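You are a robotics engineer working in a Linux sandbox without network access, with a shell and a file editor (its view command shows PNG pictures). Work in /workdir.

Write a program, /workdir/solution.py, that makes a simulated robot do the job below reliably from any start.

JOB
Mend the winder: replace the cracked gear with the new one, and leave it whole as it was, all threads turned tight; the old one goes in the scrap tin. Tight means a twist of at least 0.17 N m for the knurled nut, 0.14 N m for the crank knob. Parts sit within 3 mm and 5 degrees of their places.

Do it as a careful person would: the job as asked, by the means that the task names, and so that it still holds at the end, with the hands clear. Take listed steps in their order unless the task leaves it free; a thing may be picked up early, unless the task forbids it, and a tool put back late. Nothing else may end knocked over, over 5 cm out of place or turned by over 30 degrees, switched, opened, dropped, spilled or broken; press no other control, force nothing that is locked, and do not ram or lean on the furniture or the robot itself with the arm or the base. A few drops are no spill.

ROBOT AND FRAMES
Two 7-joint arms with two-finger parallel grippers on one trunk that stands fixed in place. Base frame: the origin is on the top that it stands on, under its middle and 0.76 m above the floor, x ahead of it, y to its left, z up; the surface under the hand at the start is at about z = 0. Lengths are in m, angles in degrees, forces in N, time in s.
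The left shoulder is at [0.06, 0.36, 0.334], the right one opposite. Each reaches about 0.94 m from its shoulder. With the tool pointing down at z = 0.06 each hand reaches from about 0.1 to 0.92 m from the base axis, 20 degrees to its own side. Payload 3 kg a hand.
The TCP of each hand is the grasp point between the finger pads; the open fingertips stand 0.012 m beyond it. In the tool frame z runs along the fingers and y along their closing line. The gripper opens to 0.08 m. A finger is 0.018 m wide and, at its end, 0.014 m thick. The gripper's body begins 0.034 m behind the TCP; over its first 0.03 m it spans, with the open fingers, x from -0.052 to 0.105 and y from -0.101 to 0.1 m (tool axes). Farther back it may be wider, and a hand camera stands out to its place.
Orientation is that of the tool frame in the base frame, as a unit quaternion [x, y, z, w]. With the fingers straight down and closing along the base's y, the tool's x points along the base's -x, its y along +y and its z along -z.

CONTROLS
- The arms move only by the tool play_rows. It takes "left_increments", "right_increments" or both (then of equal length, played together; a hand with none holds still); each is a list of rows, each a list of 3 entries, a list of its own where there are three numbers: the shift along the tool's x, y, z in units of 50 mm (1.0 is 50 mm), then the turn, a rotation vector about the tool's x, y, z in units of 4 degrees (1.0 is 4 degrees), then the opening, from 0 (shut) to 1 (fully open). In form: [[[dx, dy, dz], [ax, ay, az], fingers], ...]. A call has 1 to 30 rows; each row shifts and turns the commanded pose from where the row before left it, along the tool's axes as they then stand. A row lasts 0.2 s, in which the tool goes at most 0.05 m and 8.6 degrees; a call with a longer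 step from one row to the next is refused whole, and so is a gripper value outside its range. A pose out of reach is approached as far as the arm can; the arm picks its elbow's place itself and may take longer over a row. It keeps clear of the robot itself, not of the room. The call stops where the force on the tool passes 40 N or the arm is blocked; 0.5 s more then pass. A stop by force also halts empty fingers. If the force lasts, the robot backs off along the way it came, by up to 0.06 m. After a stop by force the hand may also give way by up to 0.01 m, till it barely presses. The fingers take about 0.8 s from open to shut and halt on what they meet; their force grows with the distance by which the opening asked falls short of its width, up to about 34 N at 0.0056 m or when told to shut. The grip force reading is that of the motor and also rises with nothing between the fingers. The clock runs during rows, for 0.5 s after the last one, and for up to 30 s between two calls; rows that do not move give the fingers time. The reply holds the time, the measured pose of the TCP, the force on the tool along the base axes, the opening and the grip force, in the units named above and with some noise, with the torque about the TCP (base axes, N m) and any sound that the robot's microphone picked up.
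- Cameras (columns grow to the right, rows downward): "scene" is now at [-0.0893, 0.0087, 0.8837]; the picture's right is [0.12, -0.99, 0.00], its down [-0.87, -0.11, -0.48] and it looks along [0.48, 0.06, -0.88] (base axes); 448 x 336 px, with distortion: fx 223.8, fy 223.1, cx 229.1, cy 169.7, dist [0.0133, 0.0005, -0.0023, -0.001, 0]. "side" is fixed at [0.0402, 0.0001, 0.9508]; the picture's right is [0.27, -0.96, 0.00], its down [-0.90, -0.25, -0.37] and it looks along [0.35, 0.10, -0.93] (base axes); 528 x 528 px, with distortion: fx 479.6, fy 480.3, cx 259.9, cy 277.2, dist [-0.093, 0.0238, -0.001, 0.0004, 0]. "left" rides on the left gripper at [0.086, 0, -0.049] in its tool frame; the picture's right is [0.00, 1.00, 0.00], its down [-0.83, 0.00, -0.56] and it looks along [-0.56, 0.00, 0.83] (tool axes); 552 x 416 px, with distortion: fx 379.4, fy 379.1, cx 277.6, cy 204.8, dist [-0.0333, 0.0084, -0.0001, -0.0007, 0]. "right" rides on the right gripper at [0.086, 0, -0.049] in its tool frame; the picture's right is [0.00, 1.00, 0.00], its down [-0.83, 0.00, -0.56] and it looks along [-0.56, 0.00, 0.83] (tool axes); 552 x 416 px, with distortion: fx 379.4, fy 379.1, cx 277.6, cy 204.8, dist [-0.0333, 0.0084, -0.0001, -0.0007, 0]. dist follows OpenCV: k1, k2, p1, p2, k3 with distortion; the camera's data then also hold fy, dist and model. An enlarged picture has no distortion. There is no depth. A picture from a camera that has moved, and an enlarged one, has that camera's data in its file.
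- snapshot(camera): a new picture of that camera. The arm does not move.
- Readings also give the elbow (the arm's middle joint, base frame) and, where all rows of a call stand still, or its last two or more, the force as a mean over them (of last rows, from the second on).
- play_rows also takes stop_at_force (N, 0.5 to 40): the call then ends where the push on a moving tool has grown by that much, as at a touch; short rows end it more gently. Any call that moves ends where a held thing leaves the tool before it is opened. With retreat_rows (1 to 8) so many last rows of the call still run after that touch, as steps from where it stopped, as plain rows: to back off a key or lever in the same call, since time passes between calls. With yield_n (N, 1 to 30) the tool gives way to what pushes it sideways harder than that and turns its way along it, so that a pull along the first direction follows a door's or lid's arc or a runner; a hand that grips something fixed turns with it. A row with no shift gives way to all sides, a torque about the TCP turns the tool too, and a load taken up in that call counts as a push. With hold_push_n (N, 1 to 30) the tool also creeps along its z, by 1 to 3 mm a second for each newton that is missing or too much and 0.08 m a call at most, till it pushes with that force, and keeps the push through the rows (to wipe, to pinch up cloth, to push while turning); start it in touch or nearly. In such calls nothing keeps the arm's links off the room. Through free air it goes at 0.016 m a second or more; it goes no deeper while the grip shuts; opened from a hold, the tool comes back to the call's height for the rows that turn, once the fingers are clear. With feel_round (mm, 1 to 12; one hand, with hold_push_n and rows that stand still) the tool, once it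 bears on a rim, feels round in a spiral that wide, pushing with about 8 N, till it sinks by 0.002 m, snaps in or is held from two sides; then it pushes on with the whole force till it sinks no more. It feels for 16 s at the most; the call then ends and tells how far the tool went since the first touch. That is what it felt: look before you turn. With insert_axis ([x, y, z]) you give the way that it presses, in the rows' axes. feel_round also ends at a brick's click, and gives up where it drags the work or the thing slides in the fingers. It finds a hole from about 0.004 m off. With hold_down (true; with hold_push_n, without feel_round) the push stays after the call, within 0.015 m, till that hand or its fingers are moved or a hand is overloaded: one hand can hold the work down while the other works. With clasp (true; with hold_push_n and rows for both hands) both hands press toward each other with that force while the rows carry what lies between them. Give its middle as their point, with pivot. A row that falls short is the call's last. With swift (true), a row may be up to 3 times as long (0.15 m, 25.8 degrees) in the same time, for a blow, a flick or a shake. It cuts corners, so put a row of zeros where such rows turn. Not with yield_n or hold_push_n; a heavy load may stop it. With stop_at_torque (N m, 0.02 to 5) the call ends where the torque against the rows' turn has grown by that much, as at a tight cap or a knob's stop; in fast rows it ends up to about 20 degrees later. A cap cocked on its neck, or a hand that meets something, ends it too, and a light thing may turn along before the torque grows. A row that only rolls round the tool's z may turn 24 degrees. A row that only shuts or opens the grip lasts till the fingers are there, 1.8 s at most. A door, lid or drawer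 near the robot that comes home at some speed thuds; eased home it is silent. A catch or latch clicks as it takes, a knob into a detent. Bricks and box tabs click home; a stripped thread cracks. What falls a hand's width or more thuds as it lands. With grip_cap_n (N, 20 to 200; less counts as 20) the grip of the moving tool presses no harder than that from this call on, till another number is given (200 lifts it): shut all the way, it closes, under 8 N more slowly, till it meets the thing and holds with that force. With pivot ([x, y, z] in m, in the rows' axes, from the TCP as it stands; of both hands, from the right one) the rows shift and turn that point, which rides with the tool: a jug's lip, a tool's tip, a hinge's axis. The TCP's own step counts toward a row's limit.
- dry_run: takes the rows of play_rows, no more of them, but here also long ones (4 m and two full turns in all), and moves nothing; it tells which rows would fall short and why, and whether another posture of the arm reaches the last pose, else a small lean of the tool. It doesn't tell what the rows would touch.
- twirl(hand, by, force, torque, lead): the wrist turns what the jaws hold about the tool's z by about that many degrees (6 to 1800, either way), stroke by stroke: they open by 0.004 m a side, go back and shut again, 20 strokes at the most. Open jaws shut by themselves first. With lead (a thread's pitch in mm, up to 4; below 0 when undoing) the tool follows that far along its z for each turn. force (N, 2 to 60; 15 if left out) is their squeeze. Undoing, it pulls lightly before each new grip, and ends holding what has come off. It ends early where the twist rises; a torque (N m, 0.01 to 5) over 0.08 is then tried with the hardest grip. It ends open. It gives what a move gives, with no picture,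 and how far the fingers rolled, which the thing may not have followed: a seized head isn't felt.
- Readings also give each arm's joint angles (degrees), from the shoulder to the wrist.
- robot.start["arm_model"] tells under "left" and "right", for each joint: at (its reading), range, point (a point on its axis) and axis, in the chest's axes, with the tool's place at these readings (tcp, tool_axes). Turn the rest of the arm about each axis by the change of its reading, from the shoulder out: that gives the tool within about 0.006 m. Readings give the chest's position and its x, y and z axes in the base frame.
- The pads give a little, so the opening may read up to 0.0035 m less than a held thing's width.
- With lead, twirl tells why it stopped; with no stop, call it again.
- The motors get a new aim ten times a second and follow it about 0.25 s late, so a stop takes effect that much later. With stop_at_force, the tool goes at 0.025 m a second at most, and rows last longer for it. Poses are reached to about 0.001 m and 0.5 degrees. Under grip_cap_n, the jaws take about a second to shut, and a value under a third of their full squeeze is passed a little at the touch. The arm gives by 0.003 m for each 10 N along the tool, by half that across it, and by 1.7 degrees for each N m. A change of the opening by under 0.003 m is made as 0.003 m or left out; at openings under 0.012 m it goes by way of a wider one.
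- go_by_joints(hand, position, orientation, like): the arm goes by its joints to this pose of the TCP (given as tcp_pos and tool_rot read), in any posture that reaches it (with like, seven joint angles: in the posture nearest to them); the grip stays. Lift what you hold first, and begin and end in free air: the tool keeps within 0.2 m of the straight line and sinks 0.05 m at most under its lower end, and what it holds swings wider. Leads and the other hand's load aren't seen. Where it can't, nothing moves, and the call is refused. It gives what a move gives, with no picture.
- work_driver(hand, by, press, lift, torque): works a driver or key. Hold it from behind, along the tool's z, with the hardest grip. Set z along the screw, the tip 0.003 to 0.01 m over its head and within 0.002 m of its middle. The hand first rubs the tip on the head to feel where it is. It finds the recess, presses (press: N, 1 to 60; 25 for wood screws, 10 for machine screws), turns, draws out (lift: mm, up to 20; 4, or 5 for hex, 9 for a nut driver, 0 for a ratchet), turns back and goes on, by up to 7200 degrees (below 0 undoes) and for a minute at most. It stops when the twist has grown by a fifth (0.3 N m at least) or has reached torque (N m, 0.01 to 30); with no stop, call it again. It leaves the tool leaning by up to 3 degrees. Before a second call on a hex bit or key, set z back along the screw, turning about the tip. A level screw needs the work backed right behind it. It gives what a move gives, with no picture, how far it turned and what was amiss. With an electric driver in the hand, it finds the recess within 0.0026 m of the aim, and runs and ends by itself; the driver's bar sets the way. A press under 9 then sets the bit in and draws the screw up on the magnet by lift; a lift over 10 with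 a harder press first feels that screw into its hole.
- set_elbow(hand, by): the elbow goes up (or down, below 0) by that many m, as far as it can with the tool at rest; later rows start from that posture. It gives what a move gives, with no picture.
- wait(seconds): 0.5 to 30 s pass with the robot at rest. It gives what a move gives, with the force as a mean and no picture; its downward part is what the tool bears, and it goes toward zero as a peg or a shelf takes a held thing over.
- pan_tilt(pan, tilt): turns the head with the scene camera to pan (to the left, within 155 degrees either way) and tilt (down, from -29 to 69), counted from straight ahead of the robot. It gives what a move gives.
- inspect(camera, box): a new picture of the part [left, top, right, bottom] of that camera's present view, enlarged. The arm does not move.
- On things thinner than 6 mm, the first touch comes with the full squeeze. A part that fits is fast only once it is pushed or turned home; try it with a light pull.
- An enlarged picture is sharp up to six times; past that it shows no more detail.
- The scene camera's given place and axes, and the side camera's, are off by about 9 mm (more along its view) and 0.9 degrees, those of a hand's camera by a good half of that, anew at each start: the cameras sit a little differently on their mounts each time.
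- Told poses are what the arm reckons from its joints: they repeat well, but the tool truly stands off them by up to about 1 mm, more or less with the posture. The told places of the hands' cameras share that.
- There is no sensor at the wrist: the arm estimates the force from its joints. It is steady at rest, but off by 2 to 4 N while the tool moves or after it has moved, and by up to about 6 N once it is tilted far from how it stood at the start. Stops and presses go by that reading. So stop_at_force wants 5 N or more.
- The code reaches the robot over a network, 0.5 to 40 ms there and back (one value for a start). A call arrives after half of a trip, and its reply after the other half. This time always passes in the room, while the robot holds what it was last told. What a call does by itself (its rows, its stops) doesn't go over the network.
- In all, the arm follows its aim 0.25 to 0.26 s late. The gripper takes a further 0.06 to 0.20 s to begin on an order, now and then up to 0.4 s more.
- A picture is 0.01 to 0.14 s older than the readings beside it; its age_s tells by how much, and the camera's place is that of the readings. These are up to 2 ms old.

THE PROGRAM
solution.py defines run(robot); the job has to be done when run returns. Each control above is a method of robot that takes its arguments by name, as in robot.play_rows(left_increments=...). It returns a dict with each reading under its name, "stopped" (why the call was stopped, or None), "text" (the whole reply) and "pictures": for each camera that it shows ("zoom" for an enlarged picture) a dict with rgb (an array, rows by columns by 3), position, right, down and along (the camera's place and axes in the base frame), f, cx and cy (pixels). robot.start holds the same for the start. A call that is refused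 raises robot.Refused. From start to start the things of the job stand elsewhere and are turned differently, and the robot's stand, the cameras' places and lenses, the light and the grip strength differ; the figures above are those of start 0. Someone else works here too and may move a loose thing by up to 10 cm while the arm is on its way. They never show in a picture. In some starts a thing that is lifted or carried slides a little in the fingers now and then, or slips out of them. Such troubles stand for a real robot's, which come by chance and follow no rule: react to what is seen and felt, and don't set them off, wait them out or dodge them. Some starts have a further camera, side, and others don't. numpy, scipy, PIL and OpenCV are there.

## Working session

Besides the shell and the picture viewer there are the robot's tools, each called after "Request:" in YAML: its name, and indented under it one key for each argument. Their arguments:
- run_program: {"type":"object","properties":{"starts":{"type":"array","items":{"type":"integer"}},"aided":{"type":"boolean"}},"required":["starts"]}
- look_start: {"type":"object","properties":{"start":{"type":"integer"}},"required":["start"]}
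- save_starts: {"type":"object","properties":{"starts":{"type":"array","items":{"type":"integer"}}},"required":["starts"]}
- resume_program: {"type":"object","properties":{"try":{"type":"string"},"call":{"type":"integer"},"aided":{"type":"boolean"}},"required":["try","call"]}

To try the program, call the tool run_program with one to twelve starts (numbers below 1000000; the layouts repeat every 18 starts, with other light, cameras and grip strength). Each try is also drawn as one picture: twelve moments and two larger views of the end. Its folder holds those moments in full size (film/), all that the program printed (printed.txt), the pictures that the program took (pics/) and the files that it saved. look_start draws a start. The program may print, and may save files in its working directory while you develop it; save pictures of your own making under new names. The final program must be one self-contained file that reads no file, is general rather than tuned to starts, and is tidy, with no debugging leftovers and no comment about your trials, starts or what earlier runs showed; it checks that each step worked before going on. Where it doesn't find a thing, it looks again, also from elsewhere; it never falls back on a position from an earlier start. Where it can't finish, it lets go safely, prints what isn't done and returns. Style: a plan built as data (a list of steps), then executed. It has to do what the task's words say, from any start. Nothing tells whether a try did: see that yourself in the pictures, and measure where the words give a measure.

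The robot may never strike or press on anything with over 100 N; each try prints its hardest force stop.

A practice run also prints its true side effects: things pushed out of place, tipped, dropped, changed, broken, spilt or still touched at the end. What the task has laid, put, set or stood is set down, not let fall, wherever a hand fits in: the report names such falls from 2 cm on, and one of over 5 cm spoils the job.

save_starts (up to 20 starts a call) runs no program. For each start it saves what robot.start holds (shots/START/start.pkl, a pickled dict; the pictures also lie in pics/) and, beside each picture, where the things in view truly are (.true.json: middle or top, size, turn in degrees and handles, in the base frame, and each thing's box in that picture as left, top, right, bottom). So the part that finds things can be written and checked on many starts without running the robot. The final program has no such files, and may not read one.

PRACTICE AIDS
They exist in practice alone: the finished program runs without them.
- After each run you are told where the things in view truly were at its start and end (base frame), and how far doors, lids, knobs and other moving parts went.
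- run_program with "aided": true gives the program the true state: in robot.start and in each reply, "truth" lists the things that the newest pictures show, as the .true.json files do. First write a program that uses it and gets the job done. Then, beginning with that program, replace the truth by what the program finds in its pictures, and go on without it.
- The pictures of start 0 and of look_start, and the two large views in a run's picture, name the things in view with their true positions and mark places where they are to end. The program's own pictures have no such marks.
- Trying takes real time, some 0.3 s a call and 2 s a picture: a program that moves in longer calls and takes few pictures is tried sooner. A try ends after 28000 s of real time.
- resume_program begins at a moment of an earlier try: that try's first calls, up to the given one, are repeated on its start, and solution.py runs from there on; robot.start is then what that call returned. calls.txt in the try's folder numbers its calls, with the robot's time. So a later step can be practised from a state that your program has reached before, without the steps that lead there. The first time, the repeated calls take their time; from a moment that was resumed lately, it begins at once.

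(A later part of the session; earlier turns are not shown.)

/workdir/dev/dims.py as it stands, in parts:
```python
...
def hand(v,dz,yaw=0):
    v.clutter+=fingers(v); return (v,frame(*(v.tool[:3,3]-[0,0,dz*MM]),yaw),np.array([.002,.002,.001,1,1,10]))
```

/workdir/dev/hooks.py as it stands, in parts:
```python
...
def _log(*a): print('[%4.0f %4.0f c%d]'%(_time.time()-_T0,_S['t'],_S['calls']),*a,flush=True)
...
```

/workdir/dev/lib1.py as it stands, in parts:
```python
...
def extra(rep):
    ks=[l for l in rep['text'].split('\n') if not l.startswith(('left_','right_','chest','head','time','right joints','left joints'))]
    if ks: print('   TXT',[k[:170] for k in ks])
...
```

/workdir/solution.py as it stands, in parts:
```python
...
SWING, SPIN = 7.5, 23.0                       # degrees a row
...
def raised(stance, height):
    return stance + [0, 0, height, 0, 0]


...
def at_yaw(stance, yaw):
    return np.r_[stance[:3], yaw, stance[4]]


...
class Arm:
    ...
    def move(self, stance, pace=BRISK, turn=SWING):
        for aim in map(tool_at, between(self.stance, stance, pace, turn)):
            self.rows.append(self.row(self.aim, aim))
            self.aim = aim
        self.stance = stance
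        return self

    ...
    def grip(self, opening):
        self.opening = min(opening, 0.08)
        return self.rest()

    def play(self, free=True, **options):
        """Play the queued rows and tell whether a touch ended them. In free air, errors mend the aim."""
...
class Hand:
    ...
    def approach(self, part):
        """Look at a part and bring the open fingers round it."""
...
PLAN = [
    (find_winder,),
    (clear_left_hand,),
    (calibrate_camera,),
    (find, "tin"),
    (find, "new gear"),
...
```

Request:
run_program:
  starts: [0,5,8,11]
  aided: true

```text
start 0: the program ran to its end; ended at 182 s after 96 calls; force stops 0; side effects: ww knob is still touched; picture: runs/017_start0/film.png
truly, at the start (base frame, m): large gear middle [0.355, 0.13, 0.047], turned -90.0 degrees; new gear middle [0.295, -0.07, 0.018], turned -90.0 degrees; bridge plate middle [0.355, 0.18, 0.051], turned -90.0 degrees; crank middle [0.355, 0.105, 0.081], turned -90.0 degrees; winding cone middle [0.355, 0.244, 0.105], turned -90.0 degrees; knurled nut middle [0.355, 0.312, 0.062], turned -90.0 degrees; knurled nut middle [0.355, 0.048, 0.062], turned -90.0 degrees; crank knob middle [0.355, 0.13, 0.08], turned -90.0 degrees; cracked gear middle [0.355, 0.201, 0.034], turned -90.0 degrees; scrap tin top [0.445, -0.095, 0.012], turned -90.0 degrees; clip jaw middle [0.838, 0.113, 0.346], turned to 1.9 degrees (shut -18.0, open 28.0); steel clip middle [0.847, 0.123, 0.338], turned -92.0 degrees; bottle cap middle [0.659, 0.555, 0.185], turned -78.0 degrees; winder leaflet middle [0.659, 0.078, 0.133], turned -90.0 degrees; phone charger middle [0.81, -0.154, 0.126], turned -90.0 degrees; aerial cable end middle [0.831, 0.217, 0.363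]
truly, at the end (base frame, m): large gear middle [0.355, 0.129, 0.047], turned -90.0 degrees; small gear middle [0.355, 0.243, 0.047], turned -90.0 degrees; new gear middle [0.295, -0.07, 0.018], turned -90.0 degrees; bridge plate middle [0.355, 0.179, 0.051], turned -90.0 degrees; crank middle [0.355, 0.104, 0.08], turned -88.0 degrees; winding cone middle [0.485, 0.269, 0.056], turned -90.0 degrees; knurled nut middle [0.355, 0.311, 0.062], turned -90.0 degrees; knurled nut middle [0.355, 0.047, 0.062], turned -90.0 degrees; crank knob middle [0.485, 0.039, 0.02], turned -95.0 degrees; cracked gear middle [0.355, 0.2, 0.034], turned -90.0 degrees; scrap tin top [0.445, -0.095, 0.012], turned -90.0 degrees; scrap tin middle [0.445, -0.095, 0.019], turned -90.0 degrees; winder leaflet middle [0.659, 0.078, 0.133], turned -90.0 degrees; work board middle [0.375, 0.18, 0.004], turned -90.0 degrees; winder base middle [0.355, 0.179, 0.068], turned -90.0 degrees; sewing thread middle [0.58, 0.272, 0.002]
truly, parts that move: clip jaw turns from -18 (shut) to 28 (open) degrees: 1.9 at the start, 1.9 to 1.9 on the way, 1.9 at the end
{'stop_at_force': 6} at [485.   39.   19.9  -0.3   0. ] e [ 0.1 -0.5  8.4  0.1  0.2] F [-2.7  2.   2.9] Mz 0.24 op 0.0238 33.7
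[ 342  171 c86]   play 1  at [485.2  39.2  22.2  -0.3  -0.1] e [ 0.2  0.1  0.3 -0.  -0.1] F [-1.9  1.9  1.5] Mz 0.16 op 0.0238 34.1
[ 346  173 c87]   TXT ["stopped in row 6 (right hand): the force on the tool changed by as much as was asked; the commanded pose now lies on the row's line, as far along as the tool got"]
[ 346  173 c87]   play 7 {'stop_at_force': 9} at [485.3  40.4  19.9  -0.3  -0.5] e [ 0.3  0.8  8.4  0.1 -0.2] F [-2.   0.6  1.1] Mz 0.07 op 0.0238 34.1
[ 348  174 c88]   play 1  at [485.1  40.2  21.8  -0.3  -0.5] e [-0.2 -0.2 -0.1  0.   0. ] F [-1.4  0.8  1.2] Mz 0.0 op 0.0238 34.3
take off knob: something lies where the knob should go
[ 349  175 c89]   play 3 {'stop_at_force': 15} at [485.2  40.2  31.7  -0.3  -0.5] e [-0.1 -0.1 -0.2  0.   0. ] F [-1.5  0.2  0.3] Mz 0.13 op 0.0238 33.8
[ 350  176 c91]   play 3  at [484.4  39.5  46.2  -0.3  -0.2] e [-0.5 -0.1  0.6  0.1  0. ] F [-0.5  2.4  0.3] Mz 0.01 op 0.0238 33.8
[ 351  176 c92] 022_hand_knob sup 0.95 shift [-0.3   0.22  0.05] turn [ 0.42 -0.22  0.  ] TRUE [0.485, 0.039, 0.044] y-95.0 t0 [0.034, 0.053]
[ 355  178 c93]   TXT ["stopped in row 9 (right hand): the force on the tool changed by as much as was asked; the commanded pose now lies on the row's line, as far along as the tool got"]
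[ 355  178 c93]   play 12 {'stop_at_force': 6} at [485.1  39.2  20.   -0.3  -0.1] e [ 0.2 -0.4  8.5  0.1  0.1] F [-1.3  1.4  3.6] Mz 0.06 op 0.0238 34.2
[ 356  179 c94]   play 1  at [484.6  39.2  21.7  -0.3  -0.1] e [-0.5 -0.  -0.3  0.   0. ] F [-1.4  0.8  3. ] Mz 0.01 op 0.0238 34.1
[ 360  181 c95]   TXT ["stopped in row 6 (right hand): the force on the tool changed by as much as was asked; the commanded pose now lies on the row's line, as far along as the tool got"]
[ 360  181 c95]   play 7 {'stop_at_force': 9} at [484.9  39.4  19.7  -0.3  -0.1] e [-0.  -0.2  8.2  0.1  0.1] F [-1.1  1.2  2.3] Mz 0.09 op 0.0238 34.0
[ 362  182 c96]   play 1  at [485.1  39.7  21.8  -0.5  -0.2] e [ 0.2  0.2  0.1 -0.1 -0.1] F [0.  1.3 1.6] Mz 0.04 op 0.0238 34.0
take off knob: something lies where the knob should go
not done: take off knob, take off crank, take off right nut, take off left nut, take off plate, scrap cracked gear, put on new gear, put on plate, put on left nut, screw home left nut, put on right nut, screw home right nut, put on crank, put on knob, screw home knob, put on cone, withdraw

start 5: the program ran to its end; ended at 304 s after 137 calls; force stops 0; side effects: ww nut1 is still touched; picture: runs/017_start5/film.png
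truly, at the start (base frame, m): large gear middle [0.355, 0.08, 0.047], turned -90.0 degrees; new gear middle [0.295, -0.12, 0.018], turned -90.0 degrees; bridge plate middle [0.355, 0.13, 0.051], turned -90.0 degrees; crank middle [0.355, 0.055, 0.081], turned -90.0 degrees; winding cone middle [0.355, 0.194, 0.105], turned -90.0 degrees; knurled nut middle [0.355, 0.262, 0.062], turned -90.0 degrees; knurled nut middle [0.355, -0.002, 0.062], turned -90.0 degrees; crank knob middle [0.355, 0.08, 0.08], turned -90.0 degrees; cracked gear middle [0.355, 0.151, 0.034], turned -90.0 degrees; scrap tin top [0.445, -0.145, 0.012], turned -90.0 degrees; bottle cap middle [0.659, 0.505, 0.185], turned -78.0 degrees; butterfly ornament middle [0.845, 0.353, 0.295], turned -90.0 degrees; water bottle middle [0.659, 0.505, 0.094], turned -78.0 degrees; aerial cable end middle [0.831, 0.167, 0.363]; scrap tin middle [0.445, -0.145, 0.019], turned -90.0 degrees; clip jaw middle [0.838, 0.063, 0.346], turned to 1.9 degrees (shut -18.0, open 28.0)
truly, at the end (base frame, m): large gear middle [0.355, 0.081, 0.047], turned -90.0 degrees; small gear middle [0.355, 0.195, 0.047], turned -90.0 degrees; new gear middle [0.295, -0.12, 0.018], turned -90.0 degrees; bridge plate middle [0.355, 0.131, 0.051], turned -90.0 degrees; crank middle [0.461, 0.047, 0.032], turned -179.0 degrees; winding cone middle [0.486, 0.219, 0.056], turned -89.0 degrees; knurled nut middle [0.355, 0.263, 0.062], turned -90.0 degrees; knurled nut middle [0.371, -0.127, 0.016], turned -96.0 degrees; crank knob middle [0.479, -0.01, 0.018], turned -95.0 degrees; cracked gear middle [0.355, 0.152, 0.034], turned -90.0 degrees; scrap tin top [0.445, -0.145, 0.012], turned -90.0 degrees; scrap tin middle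 [0.445, -0.145, 0.019], turned -90.0 degrees; charging cable plug middle [0.325, -0.298, 0.003], turned -54.0 degrees; wrist strap middle [0.276, -0.28, 0.002]; power bank middle [0.361, -0.365, 0.012], turned -101.0 degrees; charging cable middle [0.465, -0.359, 0.014]
truly, parts that move: clip jaw turns from -18 (shut) to 28 (open) degrees: 1.9 at the start, 1.9 to 1.9 on the way, 1.9 at the end
[-0.1  0.1  7.8  0.  -0.1] F [-4.5  0.  -0.8] Mz 0.15 op 0.0237 37.6
[ 610  293 c127]   play 1  at [ 372.2 -126.1   21.3   -0.3    0.1] e [-0.1 -0.2 -0.1  0.   0. ] F [-3.1  0.5 -2.6] Mz 0.06 op 0.0237 37.3
[ 612  295 c128]   TXT ["stopped in row 5 (right hand): the force on the tool changed by as much as was asked; the commanded pose now lies on the row's line, as far along as the tool got"]
[ 612  295 c128]   play 7 {'stop_at_force': 9} at [ 372.3 -125.8   19.7   -0.3    0.1] e [-0.1  0.2  8.1  0.  -0.1] F [-3.6 -0.5 -2.2] Mz 0.06 op 0.0237 37.1
[ 614  296 c129]   play 1  at [ 372.3 -125.7   21.4   -0.3    0.1] e [ 0.   0.1 -0.3  0.   0. ] F [-3.  -0.5 -3. ] Mz -0.03 op 0.0237 37.2
take off right nut: something lies where the right nut should go
[ 615  297 c130]   play 3 {'stop_at_force': 15} at [ 372.3 -126.1   31.1   -0.3    0.6] e [ 0.  -0.3 -0.6  0.   0.5] F [-2.2 -0.1 -3.3] Mz -0.01 op 0.0237 37.1
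[ 618  298 c132]   play 3  at [ 373.1 -126.1   45.6   -0.3    0.6] e [ 0.8 -0.1 -0.3  0.   0.3] F [-2.8  0.  -3.4] Mz -0.06 op 0.0237 36.4
[ 618  298 c133] 030_hand_right_nut sup 0.97 shift [0.08 0.03 0.37] turn [-0.03  0.03 -0.  ] TRUE [0.373, -0.126, 0.04] y-96.0 t0 [0.034, 0.046]
[ 623  301 c134]   TXT ["stopped in row 10 (right hand): the force on the tool changed by as much as was asked; the commanded pose now lies on the row's line, as far along as the tool got"]
[ 623  301 c134]   play 12 {'stop_at_force': 6} at [ 372.8 -125.5   19.5   -0.3    0.1] e [ 0.4  0.5  7.9  0.  -0.1] F [-1.5 -1.6 -0.6] Mz 0.04 op 0.0237 36.6
[ 625  302 c135]   play 1  at [ 372.6 -125.7   21.3   -0.3    0.1] e [-0.2 -0.2 -0.2  0.   0. ] F [-1.5 -1.8 -2.1] Mz 0.03 op 0.0237 37.1
[ 628  303 c136]   TXT ["stopped in row 6 (right hand): the force on the tool changed by as much as was asked; the commanded pose now lies on the row's line, as far along as the tool got"]
[ 628  303 c136]   play 7 {'stop_at_force': 9} at [ 371.3 -126.7   20.4   -0.3    0.2] e [-1.1 -0.7  8.8  0.  -0. ] F [-2.2 -1.9 -2. ] Mz -0.05 op 0.0237 37.0
[ 630  304 c137]   play 1  at [ 371.7 -126.5   21.2   -0.3    0.1] e [ 0.4  0.2 -1.2 -0.  -0.1] F [-1.9 -1.  -2.3] Mz 0.05 op 0.0237 37.0
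take off right nut: something lies where the right nut should go
not done: take off right nut, take off left nut, take off plate, scrap cracked gear, put on new gear, put on plate, put on left nut, screw home left nut, put on right nut, screw home right nut, put on crank, put on knob, screw home knob, put on cone, withdraw

start 8: the program ran to its end; ended at 299 s after 144 calls; force stops 0; side effects: ww nut1 is still touched; picture: runs/017_start8/film.png
truly, at the start (base frame, m): large gear middle [0.305, 0.08, 0.047], turned -90.0 degrees; new gear middle [0.245, -0.12, 0.018], turned -90.0 degrees; bridge plate middle [0.305, 0.13, 0.051], turned -90.0 degrees; crank middle [0.305, 0.055, 0.081], turned -90.0 degrees; winding cone middle [0.305, 0.194, 0.105], turned -90.0 degrees; knurled nut middle [0.305, 0.262, 0.062], turned -90.0 degrees; knurled nut middle [0.305, -0.002, 0.062], turned -90.0 degrees; crank knob middle [0.305, 0.08, 0.08], turned -90.0 degrees; cracked gear middle [0.305, 0.151, 0.034], turned -90.0 degrees; scrap tin top [0.395, -0.145, 0.012], turned -90.0 degrees; clip jaw middle [0.788, 0.063, 0.346], turned to 1.9 degrees (shut -18.0, open 28.0); adapter cord middle [0.779, -0.221, 0.23]; wide cable plug middle [0.727, -0.208, 0.124], turned -90.0 degrees; adapter switch middle [0.771, -0.202, 0.16], slid to -0.0 (shut 0.0, open 0.002); winder leaflet middle [0.614, 0.081, 0.133], turned -91.0 degrees; phone charger middle [0.76, -0.204, 0.126], turned -90.0 degrees
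truly, at the end (base frame, m): large gear middle [0.305, 0.078, 0.047], turned -90.0 degrees; small gear middle [0.305, 0.192, 0.047], turned -90.0 degrees; new gear middle [0.245, -0.121, 0.018], turned -90.0 degrees; bridge plate middle [0.305, 0.128, 0.051], turned -90.0 degrees; crank middle [0.409, 0.045, 0.032], turned 180.0 degrees; winding cone middle [0.435, 0.219, 0.056], turned -90.0 degrees; knurled nut middle [0.305, 0.26, 0.062], turned -90.0 degrees; knurled nut middle [0.323, -0.127, 0.016], turned -101.0 degrees; crank knob middle [0.434, -0.01, 0.018], turned -98.0 degrees; cracked gear middle [0.305, 0.149, 0.034], turned -90.0 degrees; scrap tin top [0.395, -0.146, 0.012], turned -90.0 degrees; scrap tin middle [0.395, -0.146, 0.019], turned -90.0 degrees; sewing thread middle [0.172, -0.077, 0.001]; charging cable plug middle [0.275, -0.298, 0.003], turned -54.0 degrees; wrist strap middle [0.226, -0.28, 0.002]; power bank middle [0.311, -0.365, 0.012], turned -101.0 degrees
truly, parts that move: clip jaw turns from -18 (shut) to 28 (open) degrees: 1.9 at the start, 1.9 to 1.9 on the way, 1.9 at the end; adapter switch slides from 0 (shut) to 2 (open) mm: -0 at the start, -0 to -0 on the way, -0 at the end
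e [-0.1  0.2  7.5  0.   0.4] F [ 1.3  1.4 -0.2] Mz -0.07 op 0.0235 38.8
[ 612  288 c134]   play 1  at [ 323.8 -127.3   22.2   -0.1    0.2] e [ 0.  -0.1  0.3 -0.  -0.1] F [-0.5  0.7 -1.5] Mz -0.1 op 0.0235 38.8
[ 615  290 c135]   TXT ["stopped in row 6 (right hand): the force on the tool changed by as much as was asked; the commanded pose now lies on the row's line, as far along as the tool got"]
[ 615  290 c135]   play 7 {'stop_at_force': 9} at [ 323.7 -127.6   19.8   -0.1   -0.2] e [-0.2 -0.2  7.4  0.  -0.2] F [ 2.5 -1.4  1.5] Mz -0.07 op 0.0235 39.2
[ 617  291 c136]   play 1  at [ 323.5 -127.6   21.9   -0.1   -0.2] e [-0.2  0.   0.1  0.   0. ] F [ 1.6  1.5 -1.4] Mz -0.06 op 0.0235 38.9
take off right nut: something lies where the right nut should go
[ 619  292 c137]   play 3 {'stop_at_force': 15} at [ 323.7 -127.4   31.5   -0.1   -0.2] e [ 0.   0.2 -0.3  0.   0. ] F [-0.4  1.1 -0.7] Mz -0.12 op 0.0235 38.8
[ 621  294 c139]   play 3  at [ 324.  -127.1   47.7   -0.6    0.2] e [ 0.1  0.3 -0.1 -0.4  0.2] F [1.3 0.  0.4] Mz -0.13 op 0.0235 38.9
[ 621  294 c140] 033_hand_right_nut sup 0.97 shift [0.13 0.46 0.57] turn [ 0.31 -0.24 -0.  ] TRUE [0.323, -0.127, 0.042] y-101.0 t0 [0.036, 0.048]
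[ 626  296 c141]   TXT ["stopped in row 9 (right hand): the force on the tool changed by as much as was asked; the commanded pose now lies on the row's line, as far along as the tool got"]
[ 626  296 c141]   play 12 {'stop_at_force': 6} at [ 323.9 -128.1   19.9   -0.1    0.1] e [-0.  -0.7  7.5  0.   0.1] F [-1.9  0.1  1.3] Mz -0.11 op 0.0235 39.0
[ 628  297 c142]   play 1  at [ 323.9 -127.7   21.9   -0.1    0.1] e [ 0.   0.4  0.  -0.   0. ] F [-1.3  0.8 -1.2] Mz -0.12 op 0.0235 38.7
[ 631  298 c143]   TXT ["stopped in row 6 (right hand): the force on the tool changed by as much as was asked; the commanded pose now lies on the row's line, as far along as the tool got"]
[ 631  298 c143]   play 7 {'stop_at_force': 9} at [ 323.8 -126.8   19.6   -0.1   -0.3] e [-0.   0.6  7.2  0.  -0.3] F [-4.5 -1.   9.1] Mz -0.09 op 0.0235 38.3
[ 633  299 c144]   play 1  at [ 323.9 -126.8   21.8   -0.1   -0.3] e [0.1 0.  0.2 0.  0. ] F [-0.5 -0.4 -0.7] Mz -0.18 op 0.0235 38.6
take off right nut: something lies where the right nut should go
not done: take off right nut, take off left nut, take off plate, scrap cracked gear, put on new gear, put on plate, put on left nut, screw home left nut, put on right nut, screw home right nut, put on crank, put on knob, screw home knob, put on cone, withdraw

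start 11: the program ran to its end; ended at 288 s after 139 calls; force stops 0; side effects: ww nut1 is still touched; picture: runs/017_start11/film.png
truly, at the start (base frame, m): large gear middle [0.305, 0.08, 0.047], turned -90.0 degrees; new gear middle [0.245, -0.12, 0.018], turned -90.0 degrees; bridge plate middle [0.305, 0.13, 0.051], turned -90.0 degrees; crank middle [0.305, 0.055, 0.081], turned -90.0 degrees; winding cone middle [0.305, 0.194, 0.105], turned -90.0 degrees; knurled nut middle [0.305, 0.262, 0.062], turned -90.0 degrees; knurled nut middle [0.305, -0.002, 0.062], turned -90.0 degrees; crank knob middle [0.305, 0.08, 0.08], turned -90.0 degrees; cracked gear middle [0.305, 0.151, 0.034], turned -90.0 degrees; scrap tin top [0.395, -0.145, 0.012], turned -90.0 degrees; adapter plug middle [0.777, -0.225, 0.279], turned -90.0 degrees; string loop middle [0.798, -0.067, 0.439]; adapter cord middle [0.779, -0.221, 0.23]; adapter switch middle [0.771, -0.202, 0.16], slid to -0.0 (shut 0.0, open 0.002); clip jaw middle [0.788, 0.063, 0.346], turned to 1.9 degrees (shut -18.0, open 28.0); steel clip middle [0.796, 0.073, 0.338], turned -92.0 degrees
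truly, at the end (base frame, m): large gear middle [0.306, 0.08, 0.047], turned -90.0 degrees; small gear middle [0.305, 0.194, 0.047], turned -90.0 degrees; new gear middle [0.245, -0.12, 0.018], turned -90.0 degrees; bridge plate middle [0.305, 0.13, 0.051], turned -90.0 degrees; crank middle [0.41, 0.045, 0.032], turned 179.0 degrees; winding cone middle [0.436, 0.22, 0.056], turned -90.0 degrees; knurled nut middle [0.305, 0.262, 0.062], turned -90.0 degrees; knurled nut middle [0.421, -0.063, 0.016], turned -92.0 degrees; crank knob middle [0.43, -0.01, 0.018], turned 35.0 degrees; cracked gear middle [0.305, 0.151, 0.034], turned -90.0 degrees; scrap tin top [0.395, -0.145, 0.012], turned -90.0 degrees; scrap tin middle [0.395, -0.145, 0.019], turned -90.0 degrees; work board middle [0.325, 0.13, 0.004], turned -90.0 degrees; winder base middle [0.305, 0.13, 0.068], turned -90.0 degrees; winder leaflet middle [0.615, 0.095, 0.133], turned -91.0 degrees; charging cable plug middle [0.275, -0.298, 0.003], turned -54.0 degrees
truly, parts that move: adapter switch slides from 0 (shut) to 2 (open) mm: -0 at the start, -0 to -0 on the way, -0 at the end; clip jaw turns from -18 (shut) to 28 (open) degrees: 1.9 at the start, 1.9 to 1.9 on the way, 1.9 at the end
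e': 6} at [431.  -62.8  20.4   0.2  -9.4] e [ 0.  -0.1  9.7  0.2  0.1] F [-0.8 -0.5  0.7] Mz -0.03 op 0.0237 39.3
[ 592  278 c129]   play 1  at [430.9 -62.5  22.7   0.2  -9.4] e [-0.1  0.3  0.3  0.   0. ] F [-1.5 -0.4 -1.1] Mz -0.08 op 0.0237 39.3
[ 596  279 c130]   TXT ["stopped in row 6 (right hand): the force on the tool changed by as much as was asked; the commanded pose now lies on the row's line, as far along as the tool got"]
[ 596  279 c130]   play 7 {'stop_at_force': 9} at [431.7 -62.9  19.3   0.2  -9.4] e [ 0.7 -0.2  8.6  0.2  0.1] F [-1.5 -1.   0.6] Mz -0.05 op 0.0238 39.0
[ 598  280 c131]   play 1  at [431.5 -63.1  21.5   0.2  -9.4] e [-0.2 -0.2  0.2  0.   0. ] F [-1.9 -0.3 -0.3] Mz -0.2 op 0.0238 39.2
take off right nut: something lies where the right nut should go
[ 599  281 c132]   play 3 {'stop_at_force': 15} at [431.7 -62.5  31.6   0.2  -9.4] e [0.  0.4 0.3 0.  0. ] F [-1.1  0.4 -1.8] Mz -0.19 op 0.0238 39.3
[ 601  282 c134]   play 3  at [422.4 -62.2  44.4  -0.2  -9.8] e [-0.6  0.5 -0.5 -0.3 -0.2] F [ 0.1 -0.2 -0.3] Mz -0.12 op 0.0237 38.9
[ 602  282 c135] 030_hand_right_nut sup 0.86 shift [-0.84 -0.72  0.86] turn [ 1.46 -0.38  0.  ] TRUE [0.422, -0.062, 0.039] y-92.0 t0 [0.033, 0.045]
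[ 606  285 c136]   TXT ["stopped in row 9 (right hand): the force on the tool changed by as much as was asked; the commanded pose now lies on the row's line, as far along as the tool got"]
[ 606  285 c136]   play 12 {'stop_at_force': 6} at [421.9 -62.3  19.6  -0.4 -10.9] e [ 0.1  0.1 10.  -0.4  0.1] F [-0.7 -0.1  0.6] Mz 0.08 op 0.0238 39.7
[ 607  285 c137]   play 1  at [422.  -62.3  21.3  -0.4 -10.9] e [ 0.1 -0.  -0.3 -0.  -0. ] F [ 0.   0.4 -0.5] Mz 0.06 op 0.0238 39.2
[ 611  287 c138]   TXT ["stopped in row 5 (right hand): the force on the tool changed by as much as was asked; the commanded pose now lies on the row's line, as far along as the tool got"]
[ 611  287 c138]   play 7 {'stop_at_force': 9} at [421.9 -62.4  19.6   0.2 -11.4] e [ 0.  -0.  10.   0.2 -0.4] F [-2.  -0.5  0.8] Mz -0.03 op 0.0238 39.1
[ 612  288 c139]   play 1  at [421.7 -62.7  21.1   0.2 -11.4] e [-0.2 -0.3 -0.5  0.   0. ] F [-1.3 -0.3 -0.8] Mz -0.03 op 0.0238 39.4
take off right nut: something lies where the right nut should go
not done: take off right nut, take off left nut, take off plate, scrap cracked gear, put on new gear, put on plate, put on left nut, screw home left nut, put on right nut, screw home right nut, put on crank, put on knob, screw home knob, put on cone, withdraw
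```

```bash
cd /workdir && sed -n '/STEP 6/,$p' runs/017_start5/printed.txt | cut -c1-210 | head -120
```

```text
[ 112   83 c52] === STEP 6 take off knob
[ 114   87 c53]   play 14  at [353.1  81.1 241.8  -0.3  -0.2] e [-1.5  0.  -1.1 -0.1 -0.2] F [-1.1  1.6 -1.8] Mz 0.2 op 0.0356 0.0
[ 115   87 c54] 018_knob OK sup [0.91, 0.93] [355.2  81.3  70.3] y-0.2 l0.0 d [ 0.6  0.2 -0.2] y0.1 l0.0 base d [0.5 0.2 0. ] y0.1 TRUE [0.355, 0.08, 0.08] y-90.0 t0 [0.07, 0.089] 1.1s
[ 122   96 c56]   play 37 {'stop_at_force': 8} at [354.7  81.   76.8  -0.5  -0.2] e [-0.5 -0.3 -0.5 -0.3 -0.2] F [-1.1  1.9 -1.2] Mz 0.19 op 0.0356 0.1
[ 137   99 c59]   play 13 {'grip_cap_n': 200} at [355.1  80.5  77.3 240.4  -0.1] e [-0.1 -0.8 -0.6  0.6 -0.1] F [-0.3 -4.2 -2.5] Mz -0.03 op 0.0241 37.3
[ 158  106 c60]   play 24 {'grip_cap_n': 200} at [354.8  80.   78.5 240.3   0. ] e [-0.4 -1.3 -0.1  0.5  0. ] F [-5.4 -2.7 -1.5] Mz 0.12 op 0.0241 37.3
[ 177  112 c61]   play 24 {'grip_cap_n': 200} at [354.9  80.3  79.9 240.2   0. ] e [-0.3 -1.   0.6  0.4  0. ] F [-0.2 -3.7 -2.6] Mz 0.1 op 0.0239 36.4
[ 199  119 c62]   play 24 {'grip_cap_n': 200} at [354.6  80.2  80.5 240.3  -0.1] e [-0.6 -1.1  0.6  0.5 -0.1] F [-2.7 -3.1 -4.1] Mz 0.17 op 0.0239 36.3
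[ 219  126 c63]   play 24 {'grip_cap_n': 200} at [354.6  80.1  81.8 240.3  -0.1] e [-0.6 -1.2  1.2  0.5 -0.1] F [-2.5 -3.8 -2.8] Mz 0.04 op 0.0239 37.2
[ 238  132 c64]   play 24 {'grip_cap_n': 200} at [354.8  80.3  83.1 240.2   0.1] e [-0.4 -1.   1.8  0.4  0.1] F [-4.5 -4.5 -2.6] Mz 0.23 op 0.0239 36.5
[ 258  139 c65]   play 24 {'grip_cap_n': 200} at [355.2  81.1  84.2 240.1   0.1] e [ 0.  -0.2  2.3  0.3  0.1] F [-1.7  0.7 -0.7] Mz 0.0 op 0.0239 37.0
[ 275  145 c66]   play 24 {'grip_cap_n': 200} at [354.8  80.6  86.2 240.1  -0.1] e [-0.4 -0.7  3.6  0.3 -0.1] F [-1.4 -3.1 -2. ] Mz 0.08 op 0.0239 37.2
[ 280  146 c67]   play 2  at [354.8  80.6  86.2 240.   -0.1] e [-0.4 -0.7  0.1  0.2 -0.1] F [ -0.2  -1.6 -10.4] Mz 0.12 op 0.0239 36.9
[ 297  152 c68]   play 25 {'grip_cap_n': 200} at [354.8  80.5  87.6 240.4  -0.2] e [-0.4 -0.8  4.3  0.6 -0.2] F [-5.6 -4.1 -0.4] Mz 0.13 op 0.0237 37.3
[ 300  153 c69]   play 2  at [354.8  80.5  87.7 240.   -0.2] e [-0.4 -0.8  0.9  0.2 -0.2] F [ -1.2  -1.3 -13.1] Mz 0.13 op 0.0237 37.7
[ 320  159 c70]   play 25 {'grip_cap_n': 200} at [354.9  81.1  88.2 239.8  -0. ] e [-0.3 -0.2  4.3  0.  -0. ] F [-0.9  1.3  0. ] Mz 0.12 op 0.0237 36.7
[ 324  160 c71]   play 2  at [354.9  81.2  91.3 239.8  -0.1] e [-0.3 -0.1  3.9  0.  -0.1] F [ 0.1  1.1 -0.5] Mz 0.11 op 0.0237 36.9
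[ 325  160 c72] 019_hand_knob sup 0.80 shift [ 2.77  3.8  -1.45] turn [-2.87 -0.46 -0.  ] TRUE [0.355, 0.081, 0.089] y146.0 t0 [0.079, 0.098]
[ 328  162 c73]   play 3 {'stop_at_force': 15} at [354.8  81.4 104.9 239.8   0. ] e [-0.4  0.1  4.5  0.   0. ] F [-0.3 -1.  -1.9] Mz 0.11 op 0.0237 36.8
[ 331  164 c74]   play 11  at [355.2  81.3 102.7   0.5  -0. ] e [ 0.  -0.   2.3  0.7 -0. ] F [-1.3  1.1 -0.4] Mz 0.0 op 0.0237 36.4
[ 333  167 c76]   play 9  at [484.5  -9.5 123.1  -0.5  -0.3] e [-0.4 -0.3  1.6 -0.1 -0.2] F [-1.6  1.  -2.2] Mz 0.3 op 0.0237 36.8
[ 334  167 c77] 020_hand_knob sup 0.95 shift [-2.22 -3.57 -3.12] turn [2.34 0.32 0.  ] TRUE [0.484, -0.01, 0.121] y-94.0 t0 [0.111, 0.13]
[ 343  173 c78]   TXT ["stopped in row 26 (right hand): the force on the tool changed by as much as was asked; the commanded pose now lies on the row's line, as far along as the tool got"]
[ 343  173 c78]   play 26 {'stop_at_force': 6} at [479.7  -9.4  20.5  -0.5  -1.8] e [-0.6 -0.1  6.5 -0.1  0.1] F [ 0.1  0.3 -0.4] Mz 0.27 op 0.0237 37.3
[ 346  174 c79]   play 5  at [479.   -9.3  80.3  -0.5  -1.9] e [-0.7  0.  -0.2 -0.  -0.1] F [-1.4  0.7 -2.4] Mz 0.05 op 0.0357 0.0
[ 347  174 c80] 021_knob OK sup [0.93] [479.7  -8.5   8.2] y119.8 l0.0 d [3.1 4.2 0.2] y0.0 l0.0 base d [0. 0. 0.] y-0.0 TRUE [0.479, -0.01, 0.018] y-95.0 t0 [0.008, 0.027] 1.0s
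[ 347  174 c80] === STEP 7 take off crank
[ 349  178 c81]   play 15  at [355.1  81.8 125.3  89.8   0.2] e [-0.1  0.5 -0.   0.   0.2] F [-1.8 -0.6 -2.8] Mz 0.25 op 0.0417 0.1
[ 351  178 c82] 022_crank OK sup [0.7, 0.6] [355.   81.8  57.2] y1.4 l0.0 d [-0.2  0.5  0.7] y1.6 l0.0 base d [-0.1  0.3  0.2] y0.1 TRUE [0.356, 0.056, 0.08] y-88.0 t3 [0.054, 0.106] 1.9s
[ 355  183 c83]   play 16 {'stop_at_force': 8} at [355.   81.7  66.2  91.3   0.2] e [-0.  -0.1  0.2 -0.1  0.2] F [-1.4  1.2 -0.4] Mz 0.01 op 0.0417 0.1
[ 359  185 c84]   play 1 {'grip_cap_n': 200} at [355.   81.7  66.2  91.3   0.2] e [-0.  -0.1  0.2 -0.1  0.2] F [-1.5  1.  -0.2] Mz 0.01 op 0.0301 36.9
[ 360  185 c85] 023_hand_crank sup 0.98 shift [-0.38  0.36  0.34] turn [ 3.43 -0.05  0.47] TRUE [0.356, 0.055, 0.08] y-88.0 t3 [0.054, 0.106]
[ 365  187 c86]   play 6 {'stop_at_force': 15} at [354.8  81.8  92.6  91.3  -0. ] e [-0.2 -0.  -0.4 -0.1 -0. ] F [-1.  -0.5 -3.4] Mz -0.06 op 0.0301 37.2
[ 369  190 c88]   play 15  at [484.6  47.8 101.7   0.5   0.1] e [-0.4  0.5  0.5  0.2 -0. ] F [-1.7  1.  -0.8] Mz -0.04 op 0.0301 37.0
[ 370  190 c89] 024_hand_crank sup 1.00 shift [-0.11 -1.19 -0.24] turn [-0.31  0.08 -0.37] TRUE [0.459, 0.047, 0.116] y-179.0 t3 [0.089, 0.142]
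[ 378  196 c90]   TXT ["stopped in row 22 (right hand): the force on the tool changed by as much as was asked; the commanded pose now lies on the row's line, as far along as the tool got"]
[ 378  196 c90]   play 22 {'stop_at_force': 6} at [486.6  47.1  17.4   0.5  -0.3] e [ 0.5 -0.1  4.  -0.2 -0.2] F [-2.5  0.4  2.9] Mz 0.18 op 0.0301 37.2
[ 380  198 c91]   play 5  at [486.2  46.9  77.2   0.5  -0.3] e [-0.4 -0.2 -0.2  0.   0. ] F [-1.8  1.1 -0.8] Mz 0.14 op 0.0421 0.0
[ 382  198 c92] 025_crank OK sup [0.98] [485.8  47.9   8.1] y-89.4 l0.0 d [-0.6  0.7 -0.2] y-0.2 l0.0 base d [0. 0. 0.] y-0.0 TRUE [0.461, 0.046, 0.032] y-179.0 t2 [0.006, 0.057] 1.4s
[ 382  198 c92] === STEP 8 take off right nut
[ 384  202 c93]   play 14  at [355.   -0.2 242.8   0.3   0. ] e [0.  0.2 0.1 0.5 0. ] F [-1.  -0.2 -0.5] Mz 0.07 op 0.0361 0.0
[ 386  202 c94] 026_right_nut OK sup [0.97, 0.96] [355.2   0.   56.3] y-0.1 l0.0 d [0.2 0.5 0.1] y0.0 l0.0 base d [ 0.2  0.5 -0. ] y0.0 TRUE [0.355, -0.001, 0.062] y-90.0 t0 [0.056, 0.068] 1.1s
[ 392  211 c96]   play 39 {'stop_at_force': 8} at [354.7  -0.1  63.8  -0.2   0.1] e [-0.6 -0.2  0.  -0.1  0.1] F [-1.   1.9 -1.5] Mz 0.16 op 0.0361 0.1
[ 407  215 c99]   play 13 {'grip_cap_n': 200} at [355.   -1.   64.5 240.2  -0.1] e [-0.2 -1.1  0.1  0.3 -0.1] F [-1.7 -3.2 -5.6] Mz 0.17 op 0.0239 37.1
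[ 423  221 c100]   play 24 {'grip_cap_n': 200} at [354.8  -1.   65.6 240.   -0.1] e [-0.4 -1.1  0.5  0.1 -0.1] F [-3.1 -3.1 -2.3] Mz 0.24 op 0.0239 37.1
[ 438  226 c101]   play 24 {'grip_cap_n': 200} at [354.6  -1.6  66.5 240.3  -0.1] e [-0.6 -1.7  0.7  0.4 -0.1] F [-3.9 -5.8  0.1] Mz 0.09 op 0.0239 37.3
[ 458  234 c102]   play 24 {'grip_cap_n': 200} at [354.8  -1.2  67.6 240.3  -0.2] e [-0.4 -1.3  1.2  0.4 -0.2] F [-1.7 -4.8 -0.2] Mz 0.05 op 0.0239 36.4
[ 475  240 c103]   play 24 {'grip_cap_n': 200} at [354.7  -1.2  68.9 240.   -0.2] e [-0.5 -1.3  1.8  0.1 -0.2] F [-3.6 -4.2 -1.5] Mz 0.22 op 0.0239 37.5
[ 493  246 c104]   play 24 {'grip_cap_n': 200} at [354.9  -1.   69.9 240.1  -0.2] e [-0.3 -1.1  2.1  0.2 -0.2] F [-3.1 -1.9 -1.7] Mz 0.05 op 0.0239 37.1
[ 511  252 c105]   play 24 {'grip_cap_n': 200} at [354.7  -1.3  71.1 240.2  -0.3] e [-0.5 -1.4  2.7  0.3 -0.3] F [-4.1 -1.3 -3.1] Mz 0.16 op 0.0239 37.1
[ 530  258 c106]   play 24 {'grip_cap_n': 200} at [354.7  -1.   72.1 240.2  -0.3] e [-0.5 -1.1  3.   0.3 -0.3] F [-3.1 -2.1 -2.1] Mz 0.17 op 0.0239 36.7
[ 534  259 c107]   play 2  at [354.6  -1.   72.1 239.9  -0.4] e [-0.7 -1.1 -0.5  0.  -0.4] F [  1.1  -0.1 -12.5] Mz 0.19 op 0.0239 36.9
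[ 553  265 c108]   play 25 {'grip_cap_n': 200} at [354.6  -1.1  73.6 240.5  -0.3] e [-0.7 -1.2  3.8  0.6 -0.3] F [-3.3 -3.6  0.2] Mz 0.05 op 0.0237 37.2
[ 557  266 c109]   play 2  at [354.5  -1.   73.6 240.3  -0.3] e [-0.8 -1.1  0.3  0.4 -0.3] F [  1.6  -0.8 -12.8] Mz 0.08 op 0.0237 37.2
[ 576  272 c110]   play 25 {'grip_cap_n': 200} at [354.5  -0.2  74.4 240.    0.1] e [-0.7 -0.2  4.   0.1  0.1] F [-0.2  1.7 -1.2] Mz 0.18 op 0.0237 37.3
[ 579  273 c111]   play 2  at [354.6  -0.4  78.2 239.7   0. ] e [-0.6 -0.4  4.3 -0.1  0. ] F [-0.5  2.4 -2.1] Mz 0.11 op 0.0237 37.2
[ 580  273 c112] 027_hand_right_nut sup 1.00 shift [-0.26  0.49 -4.17] turn [-0.02 -0.29 -0.  ] TRUE [0.355, -0.001, 0.073] y145.0 t0 [0.067, 0.079]
[ 581  274 c113]   play 3 {'stop_at_force': 15} at [354.7  -0.1  92.3 239.7   0. ] e [-0.5 -0.1  4.4 -0.1  0. ] F [-0.1  1.7 -1.2] Mz -0.03 op 0.0237 37.3
[ 585  278 c114]   play 11  at [355.   -0.   90.9   0.1   0.2] e [-0.3 -0.1  3.   0.2  0.2] F [-1.3  1.5 -2.1] Mz 0.23 op 0.0237 37.1
[ 588  280 c116]   play 8  at [ 372.7 -125.    88.8   -0.3    0.1] e [-0.3 -0.   2.1  0.   0.1] F [-1.7 -0.4 -1.9] Mz 0.2 op 0.0237 37.3
[ 589  280 c117] 028_hand_right_nut sup 0.99 shift [ 0.55 -1.11 -0.05] turn [-0.23  0.01 -0.  ] TRUE [0.373, -0.125, 0.083] y-96.0 t0 [0.077, 0.089]
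[ 594  284 c118]   TXT ["stopped in row 18 (right hand): the force on the tool changed by as much as was asked; the commanded pose now lies on the row's line, as far along as the tool got"]
[ 594  284 c118]   play 20 {'stop_at_force': 6} at [ 371.9 -125.3   19.3   -0.3    0.1] e [-0.5  0.7  7.7  0.  -0.1] F [-1.8  0.8  1.4] Mz 0.11 op 0.0237 36.9
[ 596  285 c119]   play 1  at [ 372.  -125.3   21.8   -0.3    0.1] e [0.1 0.  0.5 0.  0. ] F [-1.3  0.6 -0.6] Mz 0.1 op 0.0237 37.1
[ 599  286 c120]   TXT ["stopped in row 5 (right hand): the force on the tool changed by as much as was asked; the commanded pose now lies on the row's line, as far along as the tool got"]
[ 599  286 c120]   play 7 {'stop_at_force': 9} at [ 372.3 -126.3   19.5   -0.3    0.1] e [-0.1 -0.3  7.9  0.  -0.1] F [-2.   1.  -0.1] Mz 0.09 op 0.0237 36.9
[ 600  287 c121]   play 1  at [ 372.3 -126.3   21.4   -0.3    0.1] e [ 0.   0.  -0.1  0.   0. ] F [-1.5  0.7 -1.5] Mz 0.07 op 0.0237 37.4
take off right nut: something lies where the right nut should go
[ 601  288 c122]   play 3 {'stop_at_force': 15} at [ 372.3 -126.8   31.5   -0.3    0.6] e [ 0.  -0.5  0.   0.   0.5] F [-1.9  1.6 -3.5] Mz 0.1 op 0.0237 36.9
[ 603  290 c124]   play 3  at [ 372.7 -125.8   45.9   -0.3    0.6] e [ 0.4  0.2 -0.   0.   0.3] F [-1.5  2.2 -1.6] Mz 0.08 op 0.0237 37.0
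[ 604  290 c125] 029_hand_right_nut sup 0.98 shift [-0.04 -0.12  0.17] turn [-0.03 -0.01 -0.  ] TRUE [0.373, -0.126, 0.04] y-96.0 t0 [0.034, 0.046]
[ 608  293 c126]   TXT ["stopped in row 10 (right hand): the force on the tool changed by as much as was asked; the commanded pose now lies on the row's line, as far along as the tool got"]
[ 608  293 c126]   play 12 {'stop_at_force': 6} at [ 372.3 -125.9   19.4   -0.3    0.1] e [-0.1  0.1  7.8  0.  -0.1] F [-4.5  0.  -0.8] Mz 0.15 op 0.0237 37.6
[ 610  293 c127]   play 1  at [ 372.2 -126.1   21.3   -0.3    0.1] e [-0.1 -0.2 -0.1  0.   0. ] F [-3.1  0.5 -2.6] Mz 0.06 op 0.0237 37.3
[ 612  295 c128]   TXT ["stopped in row 5 (right hand): the force on the tool changed by as much as was asked; the commanded pose now lies on the row's line, as far along as the tool got"]
[ 612  295 c128]   play 7 {'stop_at_force': 9} at [ 372.3 -125.8   19.7   -0.3    0.1] e [-0.1  0.2  8.1  0.  -0.1] F [-3.6 -0.5 -2.2] Mz 0.06 op 0.0237 37.1
[ 614  296 c129]   play 1  at [ 372.3 -125.7   21.4   -0.3    0.1] e [ 0.   0.1 -0.3  0.   0. ] F [-3.  -0.5 -3. ] Mz -0.03 op 0.0237 37.2
take off right nut: something lies where the right nut should go
[ 615  297 c130]   play 3 {'stop_at_force': 15} at [ 372.3 -126.1   31.1   -0.3    0.6] e [ 0.  -0.3 -0.6  0.   0.5] F [-2.2 -0.1 -3.3] Mz -0.01 op 0.0237 37.1
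[ 618  298 c132]   play 3  at [ 373.1 -126.1   45.6   -0.3    0.6] e [ 0.8 -0.1 -0.3  0.   0.3] F [-2.8  0.  -3.4] Mz -0.06 op 0.0237 36.4
[ 618  298 c133] 030_hand_right_nut sup 0.97 shift [0.08 0.03 0.37] turn [-0.03  0.03 -0.  ] TRUE [0.373, -0.126, 0.04] y-96.0 t0 [0.034, 0.046]
[ 623  301 c134]   TXT ["stopped in row 10 (right hand): the force on the tool changed by as much as was asked; the commanded pose now lies on the row's line, as far along as the tool got"]
[ 623  301 c134]   play 12 {'stop_at_force': 6} at [ 372.8 -125.5   19.5   -0.3    0.1] e [ 0.4  0.5  7.9  0.  -0.1] F [-1.5 -1.6 -0.6] Mz 0.04 op 0.0237 36.6
[ 625  302 c135]   play 1  at [ 372.6 -125.7   21.3   -0.3    0.1] e [-0.2 -0.2 -0.2  0.   0. ] F [-1.5 -1.8 -2.1] Mz 0.03 op 0.0237 37.1
[ 628  303 c136]   TXT ["stopped in row 6 (right hand): the force on the tool changed by as much as was asked; the commanded pose now lies on the row's line, as far along as the tool got"]
[ 628  303 c136]   play 7 {'stop_at_force': 9} at [ 371.3 -126.7   20.4   -0.3    0.2] e [-1.1 -0.7  8.8  0.  -0. ] F [-2.2 -1.9 -2. ] Mz -0.05 op 0.0237 37.0
[ 630  304 c137]   play 1  at [ 371.7 -126.5   21.2   -0.3    0.1] e [ 0.4  0.2 -1.2 -0.  -0.1] F [-1.9 -1.  -2.3] Mz 0.05 op 0.0237 37.0
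take off right nut: something lies where the right nut should go
not done: take off right nut, take off left nut, take off plate, scrap cracked gear, put on new gear, put on plate, put on left nut, screw home left nut, put on right nut, screw home right nut, put on crank, pu
```

```bash
cd /workdir && cat > dev/build.sh <<'E'
#!/bin/bash
# build.sh [stop-step] [resume-state] [extra.py]  (no args: dev build of the whole plan; "final": no hooks)
cd /workdir
cat src/[1-9]*.py > solution.py
if [ "$1" != final ]; then cat dev/hooks.py >> solution.py; echo "STOP=${1:-99}; RESUME='${2:+/workdir/$2}'" >> solution.py; [ -n "$3" ] && cat $3 >> solution.py; fi
python3 -c "import ast;ast.parse(open('solution.py').read())" && wc -l solution.py
E
cat > dev/x1.py <<'E'
def test(hand, part):
    arm, stance = hand.arm, hand.approach(part)
    _log('--- rolls in free air')
    for k in range(2):
        arm.move(at_yaw(stance,240),turn=SPIN).play(free=False)
        arm.move(at_yaw(stance,0),turn=SPIN).play(free=False)
    _log('--- shut/open separate')
    for k in range(3):
        arm.grip(0).play(free=False, grip_cap_n=200)
        arm.grip(0.034).play(free=False)
    _log('--- open+shut in one call')
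    arm.grip(0).play(free=False, grip_cap_n=200)
    for k in range(3):
        arm.grip(0.034).grip(0).play(free=False)
    arm.grip(0.034).play(free=False)
    _log('--- strokes, separate')
    for k in range(3):
        arm.grip(0); stance=raised(stance,0.00067)
        arm.move(at_yaw(stance,240),turn=SPIN).play(free=False)
        arm.grip(0.034).play(free=False)
        arm.move(at_yaw(stance,0),turn=SPIN).play(free=False)
    _log('--- strokes, one call ending open')
    for k in range(3):
        arm.grip(0); stance=raised(stance,0.00067)
        arm.move(at_yaw(stance,240),turn=SPIN).grip(0.034).move(at_yaw(stance,0),turn=SPIN).play(free=False)
PLAN[6]=(test,'knob')
E
dev/build.sh 7 runs/017_start5/state_06.pkl dev/x1.py; sed -n '50,56p' runs/017_start5/calls.txt | cut -c1-150
```

```text
1452 solution.py
50 81.1 s play_rows
51 82.8 s play_rows
52 82.8 s inspect
53 86.7 s play_rows
54 86.7 s inspect
55 93.9 s play_rows
56 95.8 s play_rows
```

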